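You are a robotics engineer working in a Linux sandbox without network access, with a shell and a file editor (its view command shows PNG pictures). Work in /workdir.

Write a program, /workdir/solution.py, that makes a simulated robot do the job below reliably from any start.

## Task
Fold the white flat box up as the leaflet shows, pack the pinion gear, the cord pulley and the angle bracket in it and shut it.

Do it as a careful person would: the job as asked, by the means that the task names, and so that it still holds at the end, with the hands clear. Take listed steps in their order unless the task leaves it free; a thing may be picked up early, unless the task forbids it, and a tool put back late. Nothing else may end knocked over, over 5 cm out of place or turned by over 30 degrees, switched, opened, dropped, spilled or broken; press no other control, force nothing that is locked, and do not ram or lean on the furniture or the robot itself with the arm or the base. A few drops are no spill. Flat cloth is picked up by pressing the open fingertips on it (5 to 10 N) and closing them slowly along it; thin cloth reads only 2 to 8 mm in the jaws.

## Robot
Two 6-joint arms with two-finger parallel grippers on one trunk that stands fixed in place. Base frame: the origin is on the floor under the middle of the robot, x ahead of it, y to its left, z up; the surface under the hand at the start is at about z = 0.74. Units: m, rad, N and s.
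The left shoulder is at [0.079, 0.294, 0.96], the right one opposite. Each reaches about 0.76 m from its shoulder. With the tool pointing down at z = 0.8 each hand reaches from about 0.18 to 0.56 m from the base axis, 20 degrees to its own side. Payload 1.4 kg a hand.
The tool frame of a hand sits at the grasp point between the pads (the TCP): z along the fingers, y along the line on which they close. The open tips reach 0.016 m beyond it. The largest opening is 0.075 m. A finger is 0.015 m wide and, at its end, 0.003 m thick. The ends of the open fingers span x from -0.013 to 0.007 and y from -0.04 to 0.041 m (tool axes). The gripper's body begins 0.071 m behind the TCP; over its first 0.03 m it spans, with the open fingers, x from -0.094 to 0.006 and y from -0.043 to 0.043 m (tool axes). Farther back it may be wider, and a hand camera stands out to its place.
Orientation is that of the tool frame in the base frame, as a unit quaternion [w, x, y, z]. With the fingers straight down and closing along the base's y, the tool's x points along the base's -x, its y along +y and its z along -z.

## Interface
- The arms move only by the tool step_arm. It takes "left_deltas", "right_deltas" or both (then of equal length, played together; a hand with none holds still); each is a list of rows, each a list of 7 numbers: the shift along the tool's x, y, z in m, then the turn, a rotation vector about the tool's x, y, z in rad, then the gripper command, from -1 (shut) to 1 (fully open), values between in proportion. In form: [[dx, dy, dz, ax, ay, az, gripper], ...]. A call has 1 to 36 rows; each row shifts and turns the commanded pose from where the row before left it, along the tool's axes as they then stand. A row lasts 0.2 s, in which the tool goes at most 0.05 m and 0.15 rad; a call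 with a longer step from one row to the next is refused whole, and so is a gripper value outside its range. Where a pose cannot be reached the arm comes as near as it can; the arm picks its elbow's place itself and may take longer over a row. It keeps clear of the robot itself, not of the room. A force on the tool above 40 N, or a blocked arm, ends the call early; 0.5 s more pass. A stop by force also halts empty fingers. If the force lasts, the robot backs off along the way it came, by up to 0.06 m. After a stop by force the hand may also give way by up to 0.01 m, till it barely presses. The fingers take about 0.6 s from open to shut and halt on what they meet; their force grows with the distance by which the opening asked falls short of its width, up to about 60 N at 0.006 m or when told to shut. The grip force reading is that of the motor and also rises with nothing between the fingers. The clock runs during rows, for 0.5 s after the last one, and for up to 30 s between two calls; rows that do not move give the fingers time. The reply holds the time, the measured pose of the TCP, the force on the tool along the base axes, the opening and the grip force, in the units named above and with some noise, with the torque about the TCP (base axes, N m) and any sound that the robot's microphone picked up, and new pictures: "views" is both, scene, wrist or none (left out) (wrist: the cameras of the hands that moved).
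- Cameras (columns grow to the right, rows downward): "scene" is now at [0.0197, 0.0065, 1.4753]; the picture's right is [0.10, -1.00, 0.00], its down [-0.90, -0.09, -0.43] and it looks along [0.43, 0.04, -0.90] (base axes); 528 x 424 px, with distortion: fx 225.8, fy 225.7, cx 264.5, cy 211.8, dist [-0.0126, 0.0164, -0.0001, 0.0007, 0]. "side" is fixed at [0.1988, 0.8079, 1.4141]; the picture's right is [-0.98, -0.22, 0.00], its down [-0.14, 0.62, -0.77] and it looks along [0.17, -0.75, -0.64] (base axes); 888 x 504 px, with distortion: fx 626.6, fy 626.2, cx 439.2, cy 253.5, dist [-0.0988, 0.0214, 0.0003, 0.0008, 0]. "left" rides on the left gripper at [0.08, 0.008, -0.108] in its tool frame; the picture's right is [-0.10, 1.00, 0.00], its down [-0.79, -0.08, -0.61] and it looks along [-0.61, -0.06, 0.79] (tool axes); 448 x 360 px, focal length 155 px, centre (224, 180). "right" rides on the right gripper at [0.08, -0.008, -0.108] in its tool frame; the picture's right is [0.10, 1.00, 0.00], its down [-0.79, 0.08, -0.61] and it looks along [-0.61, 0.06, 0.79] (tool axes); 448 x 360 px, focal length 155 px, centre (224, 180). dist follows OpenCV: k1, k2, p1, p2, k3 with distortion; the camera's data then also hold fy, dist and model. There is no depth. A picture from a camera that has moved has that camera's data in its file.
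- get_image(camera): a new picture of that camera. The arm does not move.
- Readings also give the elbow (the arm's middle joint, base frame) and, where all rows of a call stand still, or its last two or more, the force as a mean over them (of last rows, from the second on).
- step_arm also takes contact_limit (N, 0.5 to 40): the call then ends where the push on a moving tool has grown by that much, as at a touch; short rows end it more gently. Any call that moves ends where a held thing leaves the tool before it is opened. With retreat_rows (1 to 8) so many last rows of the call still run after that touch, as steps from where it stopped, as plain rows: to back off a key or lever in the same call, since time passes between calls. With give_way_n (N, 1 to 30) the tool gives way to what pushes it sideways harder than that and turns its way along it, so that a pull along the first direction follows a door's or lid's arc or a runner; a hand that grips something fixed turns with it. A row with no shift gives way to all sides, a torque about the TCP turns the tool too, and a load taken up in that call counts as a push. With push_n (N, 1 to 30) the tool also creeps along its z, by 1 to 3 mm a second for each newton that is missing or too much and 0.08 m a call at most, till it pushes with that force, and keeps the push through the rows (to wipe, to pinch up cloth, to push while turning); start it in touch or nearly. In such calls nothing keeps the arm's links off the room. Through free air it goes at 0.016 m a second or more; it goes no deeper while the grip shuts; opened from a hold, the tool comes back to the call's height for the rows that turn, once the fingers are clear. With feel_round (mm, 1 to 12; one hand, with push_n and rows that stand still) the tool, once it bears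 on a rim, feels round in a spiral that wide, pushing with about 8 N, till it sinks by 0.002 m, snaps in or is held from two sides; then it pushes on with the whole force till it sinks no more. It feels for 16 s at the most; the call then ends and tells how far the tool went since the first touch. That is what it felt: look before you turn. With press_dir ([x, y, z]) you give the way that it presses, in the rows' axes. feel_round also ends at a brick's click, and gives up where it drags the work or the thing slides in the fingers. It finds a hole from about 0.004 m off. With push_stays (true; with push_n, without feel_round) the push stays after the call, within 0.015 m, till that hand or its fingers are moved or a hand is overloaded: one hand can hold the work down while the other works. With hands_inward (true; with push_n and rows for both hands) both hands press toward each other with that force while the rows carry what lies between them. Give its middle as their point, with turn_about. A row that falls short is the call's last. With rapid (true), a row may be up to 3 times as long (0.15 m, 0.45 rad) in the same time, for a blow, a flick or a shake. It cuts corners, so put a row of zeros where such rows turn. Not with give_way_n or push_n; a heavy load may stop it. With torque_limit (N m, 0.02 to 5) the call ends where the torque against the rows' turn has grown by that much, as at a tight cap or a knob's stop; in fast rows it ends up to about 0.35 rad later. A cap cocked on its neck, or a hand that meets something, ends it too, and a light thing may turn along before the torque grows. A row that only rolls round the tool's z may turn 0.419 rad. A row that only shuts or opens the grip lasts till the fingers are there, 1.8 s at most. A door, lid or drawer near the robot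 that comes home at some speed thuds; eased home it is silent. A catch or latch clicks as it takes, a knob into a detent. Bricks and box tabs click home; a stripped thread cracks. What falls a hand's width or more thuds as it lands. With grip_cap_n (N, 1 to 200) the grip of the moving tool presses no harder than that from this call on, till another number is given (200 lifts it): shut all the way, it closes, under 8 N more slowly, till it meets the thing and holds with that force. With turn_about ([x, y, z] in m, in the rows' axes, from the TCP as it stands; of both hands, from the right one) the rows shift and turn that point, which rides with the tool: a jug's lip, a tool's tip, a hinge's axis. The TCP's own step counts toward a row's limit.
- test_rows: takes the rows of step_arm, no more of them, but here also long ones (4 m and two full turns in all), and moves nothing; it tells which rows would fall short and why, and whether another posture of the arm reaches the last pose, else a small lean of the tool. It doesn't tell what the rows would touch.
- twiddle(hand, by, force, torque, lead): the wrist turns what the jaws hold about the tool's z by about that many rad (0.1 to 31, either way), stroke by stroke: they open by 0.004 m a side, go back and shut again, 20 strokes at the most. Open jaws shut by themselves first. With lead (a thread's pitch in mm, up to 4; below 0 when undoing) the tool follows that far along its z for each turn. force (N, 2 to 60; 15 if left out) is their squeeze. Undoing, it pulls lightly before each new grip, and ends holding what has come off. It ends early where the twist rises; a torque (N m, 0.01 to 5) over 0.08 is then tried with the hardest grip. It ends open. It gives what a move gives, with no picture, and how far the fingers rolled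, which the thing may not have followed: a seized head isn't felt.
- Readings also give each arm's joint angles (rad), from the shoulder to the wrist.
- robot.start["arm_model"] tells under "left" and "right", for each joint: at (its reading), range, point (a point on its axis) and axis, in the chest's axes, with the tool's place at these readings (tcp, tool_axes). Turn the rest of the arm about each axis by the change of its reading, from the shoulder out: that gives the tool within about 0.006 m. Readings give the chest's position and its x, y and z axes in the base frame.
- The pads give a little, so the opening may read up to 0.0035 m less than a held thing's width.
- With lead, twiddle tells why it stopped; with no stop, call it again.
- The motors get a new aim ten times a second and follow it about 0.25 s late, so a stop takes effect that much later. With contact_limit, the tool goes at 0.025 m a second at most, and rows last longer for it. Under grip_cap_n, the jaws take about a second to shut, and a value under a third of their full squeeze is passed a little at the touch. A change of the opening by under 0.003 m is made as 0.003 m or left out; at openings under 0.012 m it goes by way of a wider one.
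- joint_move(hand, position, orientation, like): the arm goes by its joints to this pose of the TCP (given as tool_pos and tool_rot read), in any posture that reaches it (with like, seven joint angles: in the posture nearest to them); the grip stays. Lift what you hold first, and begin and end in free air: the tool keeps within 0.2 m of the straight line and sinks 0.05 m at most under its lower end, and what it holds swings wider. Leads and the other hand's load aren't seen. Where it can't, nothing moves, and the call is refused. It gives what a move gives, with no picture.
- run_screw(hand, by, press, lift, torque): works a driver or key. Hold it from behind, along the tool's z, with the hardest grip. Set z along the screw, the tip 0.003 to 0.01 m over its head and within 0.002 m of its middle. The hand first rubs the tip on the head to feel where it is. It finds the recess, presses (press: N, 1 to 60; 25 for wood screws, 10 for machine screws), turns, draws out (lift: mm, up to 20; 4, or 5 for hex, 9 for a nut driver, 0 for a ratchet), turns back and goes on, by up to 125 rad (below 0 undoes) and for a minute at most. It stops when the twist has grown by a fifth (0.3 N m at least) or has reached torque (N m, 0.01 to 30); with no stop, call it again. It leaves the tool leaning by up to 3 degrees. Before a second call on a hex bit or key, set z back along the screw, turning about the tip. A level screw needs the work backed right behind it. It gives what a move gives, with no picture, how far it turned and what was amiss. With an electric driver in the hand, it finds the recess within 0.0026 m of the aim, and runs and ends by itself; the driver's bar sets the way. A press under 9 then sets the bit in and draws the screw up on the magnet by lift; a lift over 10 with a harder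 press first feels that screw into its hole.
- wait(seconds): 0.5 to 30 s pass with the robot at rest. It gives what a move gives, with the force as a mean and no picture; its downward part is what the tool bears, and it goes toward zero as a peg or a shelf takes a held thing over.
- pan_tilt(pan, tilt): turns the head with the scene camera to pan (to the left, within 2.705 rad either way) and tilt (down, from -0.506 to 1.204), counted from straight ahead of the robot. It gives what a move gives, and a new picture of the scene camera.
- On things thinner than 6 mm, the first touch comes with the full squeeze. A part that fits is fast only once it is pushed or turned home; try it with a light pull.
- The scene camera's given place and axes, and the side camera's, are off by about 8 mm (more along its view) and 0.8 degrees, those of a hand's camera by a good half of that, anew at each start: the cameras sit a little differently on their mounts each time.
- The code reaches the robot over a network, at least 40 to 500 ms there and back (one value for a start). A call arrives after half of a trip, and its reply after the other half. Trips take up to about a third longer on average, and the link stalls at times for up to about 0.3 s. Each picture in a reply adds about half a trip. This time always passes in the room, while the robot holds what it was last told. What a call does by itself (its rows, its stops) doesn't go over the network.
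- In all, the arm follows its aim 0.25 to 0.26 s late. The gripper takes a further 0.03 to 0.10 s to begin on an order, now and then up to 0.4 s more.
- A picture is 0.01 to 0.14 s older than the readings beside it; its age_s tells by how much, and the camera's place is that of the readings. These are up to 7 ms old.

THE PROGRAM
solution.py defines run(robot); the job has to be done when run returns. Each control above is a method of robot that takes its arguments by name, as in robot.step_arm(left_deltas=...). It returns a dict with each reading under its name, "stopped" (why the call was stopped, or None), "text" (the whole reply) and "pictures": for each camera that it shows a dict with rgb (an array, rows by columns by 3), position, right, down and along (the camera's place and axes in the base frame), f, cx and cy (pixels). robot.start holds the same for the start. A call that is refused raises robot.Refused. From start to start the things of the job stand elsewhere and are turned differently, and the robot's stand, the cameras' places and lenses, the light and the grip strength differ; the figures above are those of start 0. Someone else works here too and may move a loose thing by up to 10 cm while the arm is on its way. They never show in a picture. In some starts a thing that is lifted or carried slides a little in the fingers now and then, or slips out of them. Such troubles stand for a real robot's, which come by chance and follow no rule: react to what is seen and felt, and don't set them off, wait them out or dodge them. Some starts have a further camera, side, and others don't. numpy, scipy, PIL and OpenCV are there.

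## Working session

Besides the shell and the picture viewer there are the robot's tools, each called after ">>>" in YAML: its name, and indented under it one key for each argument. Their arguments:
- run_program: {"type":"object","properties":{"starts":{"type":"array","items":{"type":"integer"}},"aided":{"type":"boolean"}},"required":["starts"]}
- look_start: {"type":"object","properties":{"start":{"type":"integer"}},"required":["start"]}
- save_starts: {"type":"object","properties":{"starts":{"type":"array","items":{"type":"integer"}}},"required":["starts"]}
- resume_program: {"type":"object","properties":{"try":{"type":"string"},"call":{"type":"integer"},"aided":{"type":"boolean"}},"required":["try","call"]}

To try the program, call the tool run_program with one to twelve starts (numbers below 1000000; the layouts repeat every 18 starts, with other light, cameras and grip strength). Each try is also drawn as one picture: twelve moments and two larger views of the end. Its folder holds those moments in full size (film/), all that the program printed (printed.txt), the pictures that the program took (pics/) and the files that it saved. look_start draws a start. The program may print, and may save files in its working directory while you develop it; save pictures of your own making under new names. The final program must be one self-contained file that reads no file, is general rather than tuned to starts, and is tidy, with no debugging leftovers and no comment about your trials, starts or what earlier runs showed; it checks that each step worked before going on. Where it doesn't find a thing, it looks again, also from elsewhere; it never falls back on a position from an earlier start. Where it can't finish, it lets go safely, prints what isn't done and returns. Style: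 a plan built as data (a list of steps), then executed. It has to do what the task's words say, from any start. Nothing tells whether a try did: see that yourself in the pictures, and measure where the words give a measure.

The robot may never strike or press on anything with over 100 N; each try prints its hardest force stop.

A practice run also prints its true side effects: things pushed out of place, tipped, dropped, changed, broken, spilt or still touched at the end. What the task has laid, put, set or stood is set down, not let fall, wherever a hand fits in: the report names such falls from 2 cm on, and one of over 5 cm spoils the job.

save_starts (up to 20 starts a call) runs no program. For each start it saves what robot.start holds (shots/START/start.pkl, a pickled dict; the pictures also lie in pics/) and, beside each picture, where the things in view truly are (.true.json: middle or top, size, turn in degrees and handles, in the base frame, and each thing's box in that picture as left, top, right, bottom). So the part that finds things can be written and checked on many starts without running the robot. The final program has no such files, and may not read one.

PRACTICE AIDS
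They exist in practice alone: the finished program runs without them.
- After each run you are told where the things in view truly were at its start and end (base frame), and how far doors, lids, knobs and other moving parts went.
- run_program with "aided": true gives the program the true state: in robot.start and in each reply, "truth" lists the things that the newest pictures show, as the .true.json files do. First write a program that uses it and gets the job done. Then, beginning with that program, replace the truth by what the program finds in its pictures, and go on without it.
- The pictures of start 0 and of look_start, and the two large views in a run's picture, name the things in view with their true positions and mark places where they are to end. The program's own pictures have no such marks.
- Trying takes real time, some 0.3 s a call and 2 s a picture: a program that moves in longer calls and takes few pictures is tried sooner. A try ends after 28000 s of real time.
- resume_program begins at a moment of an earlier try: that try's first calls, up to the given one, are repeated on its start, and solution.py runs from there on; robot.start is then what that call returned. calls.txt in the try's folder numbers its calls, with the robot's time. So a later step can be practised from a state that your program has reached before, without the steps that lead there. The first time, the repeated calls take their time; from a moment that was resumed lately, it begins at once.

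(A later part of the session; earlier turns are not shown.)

```bash
cd /workdir; ls; ls src dev tmp | head -100; wc -l src/*.py dev/skills.py tmp/e4_ok.py
```

```text
dev
mk.sh
pics
runs
shots
solution.py
src
start0
tmp
dev:
arm.py
base.py
core.py
flat.py
model.py
mot.py
ov.py
sheet.py
skills.py
vis.py

src:
a_geo.py
b_box.py
c_arm.py
d_eye.py
e_parts.py

tmp:
a.png
b.png
cal.pkl
cal1.py
cal2.py
cal3.py
col.py
e1.py
e2.py
e3.py
e4.py
e4_ok.py
fake.py
fk
geo.py
keep.py
lf.py
med.npy
o1.txt
o2.txt
off.py
off2.py
off3.py
off4.py
reach.py
s1.png
s1.py
s2.png
s2.py
s3.py
s4.py
s4lib.py
s5.py
show.py
srch.py
t.py
  132 src/a_geo.py
  128 src/b_box.py
  366 src/c_arm.py
  365 src/d_eye.py
   79 src/e_parts.py
  262 dev/skills.py
   63 tmp/e4_ok.py
 1395 total
```

```bash
cd /workdir; cat src/a_geo.py src/b_box.py
```

```text
"""Folds a flat mailer box, packs three printed parts in it and shuts it.

PLAN, at the end of the file, lists the steps. A Kalman filter follows the box, its
hinge angles and the errors of the arms and cameras through the pictures.

Box frame: the origin is the middle of the base, u runs to the right, v toward the lid,
z up. Lengths in this frame are in mm and angles in degrees; the robot's are in m and rad.
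"""
import copy
import math
from collections import namedtuple
from dataclasses import dataclass, field, replace

import cv2
import numpy as np
from scipy.spatial.transform import Rotation

MM = 1e-3
TABLE = 0.74
UP = np.array([0.0, 0.0, 1.0])
HANDS = ('left', 'right')
OTHER = {'left': 'right', 'right': 'left'}
SIGN = {'left': -1, 'right': 1}
norm = np.linalg.norm


class Trouble(Exception):
    """A step did not work."""


# ---------------------------------------------------------------- geometry

def sin(degrees):
    return math.sin(math.radians(degrees))


def cos(degrees):
    return math.cos(math.radians(degrees))


def wrap(degrees):
    return (degrees + 180) % 360 - 180


def cross(a, b):
    a, b = np.asarray(a).T, np.asarray(b).T
    return np.array([a[1] * b[2] - a[2] * b[1], a[2] * b[0] - a[0] * b[2], a[0] * b[1] - a[1] * b[0]]).T


def dot(a, b):
    return (a * b).sum(-1)


def unit(vectors):
    return vectors / (norm(vectors, axis=-1, keepdims=True) + 1e-12)


def rotation(vector):
    return cv2.Rodrigues(np.array(vector, float))[0]


def rotation_vector(matrix):
    skew = np.array([matrix[2, 1] - matrix[1, 2], matrix[0, 2] - matrix[2, 0], matrix[1, 0] - matrix[0, 1]]) / 2
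    sine, cosine = math.sqrt(skew @ skew), (matrix.trace() - 1) / 2
    if cosine < -0.9:
        return Rotation.from_matrix(matrix).as_rotvec()
    return skew * (math.atan2(sine, cosine) / sine if sine > 1e-9 else 1)


def about_x(degrees):
    return rotation([math.radians(degrees), 0, 0])


def about_y(degrees):
    return rotation([0, math.radians(degrees), 0])


def about_z(degrees):
    return rotation([0, 0, math.radians(degrees)])


def squared_up(columns):
    return Rotation.from_matrix(np.array(columns, float).T).as_matrix()


def block(xs, ys, zs):
    return [(x, y, z) for x in xs for y in ys for z in zs]


def box_frame(pose):
    """Origin and axes of the box frame for a pose (x, y, yaw)."""
    return np.array([pose[0], pose[1], TABLE]), about_z(pose[2])


@dataclass
class Camera:
    """A camera with OpenCV's lens model; the columns of axes are right, down and along."""
    lens: dict
    position: np.ndarray
    axes: np.ndarray

    def depth(self, points):
        return (points - self.position) @ self.axes[:, 2]

    def project(self, points):
        local = (np.asarray(points) - self.position) @ self.axes
        depth = np.maximum(local[..., 2], 0.005)
        x, y = local[..., 0] / depth, local[..., 1] / depth
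        k1, k2, p1, p2, k3 = self.lens.get('dist', np.zeros(5))
        r2 = np.minimum(x * x + y * y, 3)
        swell = 1 + r2 * (k1 + r2 * (k2 + r2 * k3))
        x, y = (x * swell + 2 * p1 * x * y + p2 * (r2 + 2 * x * x),
                y * swell + 2 * p2 * x * y + p1 * (r2 + 2 * y * y))
        focus = self.lens['f']
        return np.stack([focus * x + self.lens['cx'], self.lens.get('fy', focus) * y + self.lens['cy']], -1)

    def on_level(self, pixels, height):
        """Where the rays through pixels meet a level plane; far away for rays that do not."""
        focus = self.lens['f']
        inner = np.array([[focus, 0, self.lens['cx']], [0, self.lens.get('fy', focus), self.lens['cy']], [0, 0, 1]])
        flat = cv2.undistortPoints(np.array(pixels, float).reshape(-1, 1, 2), inner,
                                   np.array(self.lens.get('dist', np.zeros(5)), float))[:, 0]
        return self.through(self.position + np.c_[flat, np.ones(len(flat))] @ self.axes.T, height)

    def through(self, points, height):
        rays = points - self.position
        return self.position + rays * (height - self.position[2]) / np.minimum(rays[..., 2:], -1e-4)

    def nudged(self, change):
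        return Camera(self.lens, self.position + change[:3], rotation(change[3:6]) @ self.axes)


# ---------------------------------------------------------------- the box

HALF_CARD = 1.4
Panel = namedtuple('Panel', 'parent hinge outward corners')


def cut_pattern():
    """The blank's panels, each with the one it hangs on, a point of its hinge and its outline."""
    def whole(half):
        return half + [(-u, v) for u, v in half[::-1]]

    tabbed = [(30, -140), (31, -143), (64, -143), (65, -140), (81, -140), (83.5, -106.5)]
    panels = {
        'base': Panel(None, (0, 0), (0, 0), whole([(86.5, -62.5), (86.5, 62.5)])),
        'front wall': Panel('base', (0, -62.5), (0, -1), whole([(87, -100), (87, -62.5)])),
        'wall top': Panel('front wall', (0, -100), (0, -1), whole([(83.5, -106.5), (83.5, -100)])),
        'inner wall': Panel('wall top', (0, -106.5), (0, -1), whole(tabbed)),
        'back wall': Panel('base', (0, 62.5), (0, 1), whole([(87, 62.5), (87, 100)])),
        'lid': Panel('back wall', (0, 100), (0, 1), whole([(83, 100), (83, 216)])),
        'lid flap': Panel('lid', (0, 216), (0, 1), whole([(78, 216), (66, 244.5)]))}
    side = [(86.5, -59.5), (124, -59.5), (124, 59.5), (86.5, 59.5)]
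    ear = [(90, 59.5), (121.5, 59.5), (121.5, 86), (112, 105), (90, 105)]
    wing = [(82, 107), (95, 113.5), (104.5, 125.5), (111, 139), (111, 197.5), (82, 208)]
    for half, k in SIGN.items():
        panels[f'{half} side'] = Panel('base', (86.5 * k, 0), (k, 0), [(k * u, v) for u, v in side][::k])
        panels[f'{half} lid wing'] = Panel('lid', (82 * k, 0), (k, 0), [(k * u, v) for u, v in wing][::k])
        for end, j in (('back', 1), ('front', -1)):
            corners = [(k * u, j * v) for u, v in ear][::k * j]
            panels[f'{half} {end} ear'] = Panel(f'{half} side', (0, 59.5 * j), (0, j), corners)
    return panels


PANELS = cut_pattern()
NAMES = list(PANELS)
HINGES = NAMES[1:]


def hinge_axis(name):
    du, dv = PANELS[name].outward
    return np.array([dv, -du, 0.0])


def fold(name, angles):
    """Turn and shift that take a panel's points on the flat blank to the box frame."""
    panel = PANELS[name]
    if panel.parent is None:
        return np.eye(3), HALF_CARD * UP
    turn, shift = fold(panel.parent, angles)
    bend = rotation(math.radians(angles.get(name, 0)) * hinge_axis(name))
    hinge = np.array([*panel.hinge, 0.0])
    return turn @ bend, shift + turn @ (hinge - bend @ hinge)


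def lineage(name):
    return [name] + lineage(PANELS[name].parent) if name else []


class Blank:
    """The flat blank as a map of its panels, 2 cells a mm, and as points along their edges."""

    def __init__(self):
        self.cells = np.zeros((1040, 1040), np.uint8)
        points, outward, owner = [], [], []
        for i, panel in enumerate(PANELS.values()):
            corners = np.array(panel.corners, float)
            cv2.fillPoly(self.cells, [np.int32(corners * 2 + 520)], i + 1)
            for a, b in zip(corners, np.roll(corners, -1, 0)):
                along, count = unit(b - a), int((norm(b - a) - 3) / 4)
                for k in range(count):
                    points.append([*((a + b) / 2 + along * 4 * (k - (count - 1) / 2)), 0])
                    outward.append([along[1], -along[0], 0])
                    owner.append(i)
        self.points, self.outward, self.owner = np.array(points), np.array(outward), np.array(owner)
        beyond = self.panel_at(self.points + 1.5 * self.outward)
        self.carries = np.array([[hinge in lineage(name) for hinge in HINGES] for name in NAMES])
        self.creased = np.array([j >= 0 and (PANELS[NAMES[i]].parent == NAMES[j] or PANELS[NAMES[j]].parent == NAMES[i])
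                                 for i, j in zip(self.owner, beyond)])

    def panel_at(self, flat):
        cell = np.clip(flat[..., :2] * 2 + 520.5, 0, 1039).astype(int)
        return self.cells[cell[..., 1], cell[..., 0]].astype(int) - 1


BLANK = Blank()


class Shape:
    """The box as it lies in the room, for a pose and its hinge angles."""

    def __init__(self, pose, angles):
        self.origin, axes = box_frame(pose)
        folds = [fold(name, angles) for name in NAMES]
        self.turn = np.array([axes @ turn for turn, _ in folds])
        self.shift = np.array([self.origin + axes @ shift * MM for _, shift in folds])

    def outlines(self):
        return [np.array(panel.corners) * MM @ turn[:, :2].T + shift
                for panel, turn, shift in zip(PANELS.values(), self.turn, self.shift)]

    def edges(self):
        """The edge points, with their outward directions and their panels' normals."""
        turn = self.turn[BLANK.owner]
        points = np.einsum('nij,nj->ni', turn, BLANK.points * MM) + self.shift[BLANK.owner]
        return points, np.einsum('nij,nj->ni', turn, BLANK.outward), turn[:, :, 2]

    def first_hit(self, eye, points):
        """How far behind each point the ray from the eye first meets card; inf where it does not."""
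        rays = points - eye
        start = np.einsum('pi,pij->pj', eye - self.shift, self.turn)[:, None]
        way = rays @ self.turn
        share = -start[..., 2] / np.where(abs(way[..., 2]) < 1e-9, 1e-9, way[..., 2])
        met = BLANK.panel_at((start + share[..., None] * way) / MM) == np.arange(len(NAMES))[:, None]
        return (np.where(met & (share > 0), share, np.inf).min(0) - 1) * norm(rays, axis=1)

    def in_slot(self, points):
        u, v, _ = ((points - self.origin) @ self.turn[0] / MM).T
        return (abs(abs(u) - 47.5) < 21) & (abs(v + 54.8) < 5)

    def rates(self, points, owner, directions):
        """How far points move along directions per unit of x, y, yaw and each hinge angle."""
        turn, shift = self.turn[1:], self.shift[1:]
        axes = np.array([t @ hinge_axis(name) for t, name in zip(turn, HINGES)])
        pivots = shift + np.array([t[:, :2] @ PANELS[name].hinge for t, name in zip(turn, HINGES)]) * MM
        bends = cross(points, directions) @ axes.T - directions @ cross(axes, pivots).T
        yaw = cross(points - self.origin, directions)[:, 2]
        return np.c_[directions[:, :2], np.radians(yaw), np.radians(bends) * BLANK.carries[owner]]
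```

```bash
cd /workdir; cat src/c_arm.py
```

```text
# ---------------------------------------------------------------- the arms

OPEN = 0.075
TIP = np.array([0, 0, 0.0165])
JOINTS = [0, 1, 3, 4, 5, 6]
STIFFNESS = np.array([80, 80, 80, 10, 10, 10.0])
FRICTION = np.radians([0.25, 0.95, 0.65, 0.55, 0.55, 0.45])
SAG = np.radians([0, 0.07, 0.1, 0.8, 1.0, 0])
GIVE = 0.55 * SAG
MASSES = np.array([1.47, 0.98, 0.47, 0.4, 0.6])
MOUNT = {'left': (np.array([0.08, 0.008, -0.108]), rotation([-0.4975, -0.548, 1.6016])),
         'right': (np.array([0.08, -0.008, -0.108]), rotation([-0.5335, -0.4835, 1.4152]))}
SQUARE = -90


def upright(face=0, lean=0, pitch=0):
    """Axes of a tool that points down, in the box frame.

    The fingers flare toward +v, turned by face; the hand's top leans along the line
    on which they close by lean, and toward the flare by pitch.
    """
    return about_z(face) @ about_y(lean) @ about_x(-pitch) @ about_z(90) @ np.diag([-1.0, 1, -1])


def pointing(along, flare):
    """Axes of a tool whose fingers point along one direction and flare toward another."""
    z = unit(np.array(along, float))
    x = -unit(flare - z * (z @ flare))
    return np.c_[x, cross(z, x), z]


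def hand_pieces(opening):
    """The hand as convex pieces in the tool frame: two fingers, body, motor and camera."""
    pieces, half = [], opening / MM / 2
    for k in (-1, 1):
        sections = ((-4, 2.5, 16.5), (-24, 7, -7), (-90, 24, -45), (-94, 24, -71))
        pieces.append([p for x, thick, z in sections for p in block((x, 6), (k * half, k * (half + thick)), (z,))])
    pieces += [block((-94, 6), (-46, 46), (-101, -68)), block((-76, -12), (-32, 32), (-215, -101)),
               block((72, 98), (-19, 19), (-128, -102))]
    return [np.array(piece) * MM for piece in pieces]


@dataclass
class Aim:
    """Where a point of the tool is to be, with the tool's axes, its opening and the force to exert.

    spot is that point in tool axes; the force acts at lever from it. A free aim is
    reached by the joints' shortest way, any other in a straight line.
    """
    place: np.ndarray
    axes: np.ndarray
    grip: float = None
    force: np.ndarray = (0, 0, 0)
    spot: np.ndarray = field(default_factory=TIP.copy)
    lever: np.ndarray = (0, 0, 0)
    free: bool = False

    def __post_init__(self):
        for name in ('place', 'force', 'spot', 'lever'):
            setattr(self, name, np.array(getattr(self, name), float))

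    def but(self, **changes):
        return replace(self, **changes)

    def moved(self, shift, **changes):
        return replace(self, place=self.place + shift, **changes)

    def eased(self, shift=0):
        return self.moved(shift, force=(0, 0, 0), free=False)

    @property
    def tcp(self):
        return self.place - self.axes @ self.spot

    def closes_on(self, other):
        """Whether one finger stays put while the other closes in."""
        return self.spot[1] * other.spot[1] > 0 and 0 < other.grip < self.grip

    def toward(self, other, share):
        def mix(a, b):
            return a + (b - a) * share

        start = self
        if not np.allclose(self.spot[::2], other.spot[::2]) or self.spot[1] * other.spot[1] <= 0:
            start = self.but(place=self.tcp + self.axes @ other.spot, spot=other.spot)
        return Aim(mix(start.place, other.place),
                   self.axes @ rotation(rotation_vector(self.axes.T @ other.axes) * share),
                   mix(self.grip, other.grip) if other.grip > 0 else 0, mix(self.force, other.force),
                   mix(start.spot, other.spot), mix(self.lever, other.lever))


class Chain:
    """An arm's six joints as the robot describes them."""

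    def __init__(self, model, chest, chest_axes):
        self.zero = np.array(model['at'])[JOINTS]
        self.limits = np.array(model['range'])[JOINTS]
        self.points = np.array(model['point'])[JOINTS] @ chest_axes.T + chest
        self.axes = unit(np.array(model['axis'])[JOINTS]) @ chest_axes.T
        self.tcp = chest_axes @ model['tcp'] + chest
        self.tool = chest_axes @ squared_up(model['tool_axes'])

    def frames(self, joints):
        """Place and axes of the tool, and a point and the axis of each joint."""
        turn, shift, points, axes = np.eye(3), np.zeros(3), [], []
        for point, axis, angle in zip(self.points, self.axes, joints - self.zero):
            points.append(turn @ point + shift)
            axes.append(turn @ axis)
            turn = turn @ rotation(axis * angle)
            shift = points[-1] - turn @ point
        return turn @ self.tcp + shift, turn @ self.tool, np.array(points), np.array(axes)

    def pose(self, joints):
        return self.frames(joints)[:2]

    def jacobian(self, joints, spot=(0, 0, 0)):
        tcp, tool, points, axes = self.frames(joints)
        return np.vstack([cross(axes, tcp + tool @ spot - points).T, axes.T])

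    def reach(self, tcp, tool, joints):
        """Joint angles for a pose, searched from the given ones, and whether they were found."""
        for _ in range(40):
            place, turn, points, axes = self.frames(joints)
            error = np.r_[tcp - place, 0.2 * rotation_vector(tool @ turn.T)]
            if norm(error) < 1e-5:
                break
            rates = np.vstack([cross(axes, place - points).T, 0.2 * axes.T])
            step = np.linalg.solve(rates.T @ rates + 1e-5 * np.eye(6), rates.T @ error)
            joints = joints + step * min(1, 0.4 / abs(step).max())
        return joints, norm(error) < 1e-3

    def weight(self, joints):
        """The torques that the arm's own weight puts on its joints."""
        tcp, tool, points, axes = self.frames(joints)
        middles = np.vstack([(points[1:4] + points[2:5]) / 2, points[5], tcp + tool @ [-0.044, 0, -0.08]])
        levers = np.array([MASSES[max(j - 1, 0):] @ (middles[max(j - 1, 0):] - points[j]) for j in range(6)])
        return dot(axes, cross(levers, -9.81 * UP))


class Arm:
    """One soft arm: where its tool truly is, and the commands that bring it to an aim.

    errors holds the joints' offsets, the shift and turn of the camera's mount and the
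    joints' extra sag under weight; the tracker estimates them.
    """

    def __init__(self, hand, reply):
        self.hand = hand
        self.chain = Chain(reply['arm_model'][hand], np.array(reply['chest position']), squared_up(reply['chest axes']))
        self.errors = np.zeros(18)
        self.friction = np.c_[FRICTION, np.zeros(6)]
        self.friction_doubt = np.array([np.diag([0.3 * f, 0.4 * f]) ** 2 for f in FRICTION])
        self.read(reply)
        self.restart(OPEN)

    def read(self, reply):
        joints = np.array(reply[f'{self.hand}_joint angles'])[JOINTS]
        rates = self.chain.jacobian(joints)[:3]
        miss = np.array(reply[f'{self.hand}_tool_pos']) - self.chain.pose(joints)[0]
        self.joints = joints + rates.T @ np.linalg.solve(rates @ rates.T + 0.03 * np.eye(3), miss)
        self.width = reply[f'{self.hand}_grip_width']

    def restart(self, grip):
        """Takes the present reading as the command, as the robot does after a stop."""
        self.wanted = self.sent = self.joints
        self.command = self.chain.pose(self.joints)
        self.heading = np.zeros(6)
        tcp, axes = self.chain.pose(self.joints + self.slack(self.joints))
        self.aim = Aim(tcp + axes @ TIP, axes, grip)

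    def slack(self, joints):
        return self.errors[:6] + (SAG + self.errors[12:]) * self.chain.weight(joints)

    def load(self):
        """The joint torques beyond friction."""
        lag = self.sent - self.joints - self.friction[:, 1]
        return STIFFNESS * (lag - np.clip(lag, -self.friction[:, 0], self.friction[:, 0]))

    def true_joints(self):
        return self.joints + self.slack(self.joints) - GIVE * self.load()

    def true_place(self):
        tcp, axes = self.chain.pose(self.true_joints())
        return tcp + axes @ self.aim.spot

    def rates(self, spot):
        """How a point of the tool shifts and turns with each of the errors."""
        joints = self.chain.jacobian(self.true_joints(), spot)
        return np.c_[joints, np.zeros((6, 6)), joints * self.chain.weight(self.joints)]

    def camera(self, lens):
        """The hand's camera, and how it shifts and turns with each of the errors."""
        tcp, axes = self.chain.pose(self.true_joints())
        spot, turn = MOUNT[self.hand]
        spot = spot + self.errors[6:9]
        rates = self.rates(spot)
        rates[:3, 6:9] = rates[3:, 9:12] = axes
        return Camera(lens, tcp + axes @ spot, axes @ rotation(self.errors[9:12]) @ turn), rates

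    def solve(self, aim, seed=None):
        """Joint angles for an aim, and how far they stay from the limits (-1: out of reach)."""
        chain = self.chain
        if seed is None:
            dx, dy, _ = aim.tcp - chain.points[0]
            seed = np.array([math.atan2(dy, dx) * np.sign(chain.axes[0, 2]), 0.6, 1.3, 1.0, 1.57, 0])
            _, tool, _, axes = chain.frames(seed)
            seed[5] = np.clip(np.sign(axes[5] @ tool[:, 2]) * rotation_vector(tool.T @ aim.axes)[2], -2, 2)
        joints, found = chain.reach(aim.tcp, aim.axes, seed + self.slack(seed))
        joints = joints - self.slack(joints - self.errors[:6])
        return joints, min(*(joints - chain.limits[:, 0]), *(chain.limits[:, 1] - joints)) if found else -1

    def reachable(self, aims):
        """The aims up to the first one that is out of reach."""
        joints = self.wanted
        for i, aim in enumerate(aims):
            joints, margin = self.solve(aim, joints)
            if margin < 0.05:
                return aims[:i]
        return aims

    def row(self, joints, aim):
        """The next row of step_arm: leads the joints by their friction and by the force asked."""
        moment = cross(aim.axes @ aim.spot + aim.lever, aim.force)
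        torques = self.chain.jacobian(joints).T @ np.r_[aim.force, moment]
        joints = joints + GIVE * torques
        grip = self.aim.grip if self.aim.closes_on(aim) else aim.grip
        self.heading = np.clip(self.heading + (joints - self.wanted) / math.radians(0.08), -1, 1)
        self.aim, self.wanted = aim, joints
        self.sent = joints + self.heading * self.friction[:, 0] + self.friction[:, 1] + torques / STIFFNESS
        (tcp, axes), (last_tcp, last_axes) = self.chain.pose(self.sent), self.command
        shift, turn = last_axes.T @ (tcp - last_tcp), rotation_vector(last_axes.T @ axes)
        share = min(1, 0.049 / (norm(shift) + 1e-9), 0.147 / (norm(turn) + 1e-9))
        self.command = last_tcp + last_axes @ shift * share, last_axes @ rotation(turn * share)
        return np.r_[shift * share, turn * share, np.clip(2 * grip / OPEN - 1, -1, 1)].tolist()

    def learn_friction(self, before):
        """Refines each joint's friction from where a move through free air came to rest."""
        moved = self.joints - before
        for j, (doubt, friction) in enumerate(zip(self.friction_doubt, self.friction)):
            doubt += np.diag([0.03, 0.1]) * friction[0] ** 2 * min(1, 0.15 + norm(moved))
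            lag, rates = self.wanted[j] - self.joints[j], np.array([self.heading[j], 1])
            if abs(self.heading[j]) < 0.9 or (abs(moved[j]) < 0.001 and lag * self.heading[j] < 0):
                continue
            gain = doubt @ rates / (rates @ doubt @ rates + (0.15 * friction[0]) ** 2)
            friction += gain * lag
            friction[0] = np.clip(friction[0], 0.002, 0.04)
            doubt -= np.outer(gain, rates @ doubt)


class Rig:
    """Moves both arms through lists of aims."""

    def __init__(self, robot):
        self.robot = robot
        self.arms = {hand: Arm(hand, robot.start) for hand in HANDS}

    def call(self, control, **arguments):
        reply = getattr(self.robot, control)(**arguments)
        for hand, arm in self.arms.items():
            if f'{hand}_joint angles' in reply:
                arm.read(reply)
        return reply

    def wait(self, seconds):
        self.call('wait', seconds=seconds)

    def solved(self, hand, aim, seed):
        joints, margin = self.arms[hand].solve(aim, seed)
        if margin < 0.04:
            raise Trouble(f'the {hand} hand cannot reach {np.round(aim.place, 3)}')
        return joints

    def rows_needed(self, hand, joints, start, goal, speed, turn):
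        if goal.free:
            way = np.linspace(joints, self.solved(hand, goal, None), 7)
            poses = [self.arms[hand].chain.pose(q) for q in way]
            return max(6 * max(norm(p - q) / 0.04, norm(rotation_vector(a.T @ b)) / 0.125)
                       for (p, a), (q, b) in zip(poses, poses[1:]))
        length, angle = norm(goal.tcp - start.tcp), norm(rotation_vector(start.axes.T @ goal.axes))
        push = norm((goal.force - start.force) * [1, 1, 0.4])
        return max(length / speed, angle / turn, push / 1.5, (length + 0.005 * push) / 0.04,
                   (angle + 0.02 * push) / 0.135, (start.grip - goal.grip) / 0.004 * start.closes_on(goal))

    def path(self, ways, speed, turn):
        """Joint angles and aim for each row of each hand; the hands reach their aims together."""
        rows = {hand: [(self.arms[hand].wanted, self.arms[hand].aim)] for hand in ways}
        for i in range(max(map(len, ways.values()))):
            goals = {}
            for hand, way in ways.items():
                start = rows[hand][-1][1]
                goal = way[i] if i < len(way) and way[i] else start.but(free=False)
                goals[hand] = goal.but(grip=start.grip) if goal.grip is None else goal
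            count = math.ceil(max(1, *(self.rows_needed(hand, *rows[hand][-1], goal, speed, turn) - 1e-6
                                       for hand, goal in goals.items())))
            for hand, goal in goals.items():
                first, start = rows[hand][-1]
                last = self.solved(hand, goal, None) if goal.free else None
                for share in np.arange(1, count + 1) / count:
                    aim = start.toward(goal, share)
                    joints = first + (last - first) * share if goal.free else self.solved(hand, aim, rows[hand][-1][0])
                    rows[hand].append((joints, aim))
        return {hand: way[1:] for hand, way in rows.items()}

    def move(self, ways, speed=0.025, turn=0.075, rest=1, touch=False, cap=None):
        """Plays an aim, or a list of aims, for each hand; None holds still for a row.

        speed and turn are per row, rest is the number of still rows at the end, touch tells
        that a hand bears on something, and cap limits the grip. Returns False if it was stopped.
        """
        rows = self.path({hand: way if isinstance(way, list) else [way] for hand, way in ways.items()}, speed, turn)
        count, size = max(map(len, rows.values())), 36 - rest
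        for first in range(0, count, size):
            before = {hand: self.arms[hand].joints for hand in rows}
            arguments = {'grip_cap_n': cap} if cap else {}
            for hand, way in rows.items():
                part = way[first:first + size] + way[-1:] * (rest if first + size >= count else 0)
                arguments[f'{hand}_deltas'] = [self.arms[hand].row(*row) for row in part]
            reply = self.call('step_arm', **arguments)
            if 'out of reach' in reply['text']:
                self.anchor(rows)
                raise Trouble('an arm fell short of its aim')
            if reply['stopped'] or 'commanded pose is now' in reply['text']:
                for arm in self.arms.values():
                    arm.restart(arm.aim.grip)
                return False
            for hand in rows:
                if not touch and not self.arms[hand].aim.force.any():
                    self.arms[hand].learn_friction(before[hand])
        return True

    def anchor(self, hands):
        """Sets the robot's command to where the arms are, after rows that it did not follow."""
        for hand in hands:
            arm = self.arms[hand]
            joints = arm.joints
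            tcp, axes = arm.chain.pose(joints)
            try:
                self.call('joint_move', hand=hand, position=tcp.tolist(), like=np.insert(joints, 2, 0).tolist(),
                          orientation=np.roll(Rotation.from_matrix(axes).as_quat(), 1).tolist())
            except self.robot.Refused:
                pass
            arm.joints = joints
            arm.restart(arm.aim.grip)

    def work(self, ways, **options):
        """Moves in touch with something, taking the last aims up again after a stop."""
        for _ in range(5):
            if self.move(ways, touch=True, **options):
                return
            ways = {hand: self.still_ahead(hand, way) for hand, way in ways.items()}
        raise Trouble('the arms were stopped again and again')

    def still_ahead(self, hand, way):
        """What is left of a way, judged by the aim that the stopped hand is nearest to."""
        aims = [aim for aim in (way if isinstance(way, list) else [way]) if aim]
        now = self.arms[hand].aim
        gaps = [norm(aim.tcp - now.tcp) + 0.1 * norm(rotation_vector(aim.axes.T @ now.axes)) for aim in aims]
        return aims[int(np.argmin(gaps)):] if aims else [None]

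    def shut_jaws(self, hand, cap):
        arm = self.arms[hand]
        arm.aim = arm.aim.but(grip=0)
        self.call('step_arm', grip_cap_n=cap, **{f'{hand}_deltas': [[0.0] * 6 + [-1.0]] * 2})
        return arm.width
```

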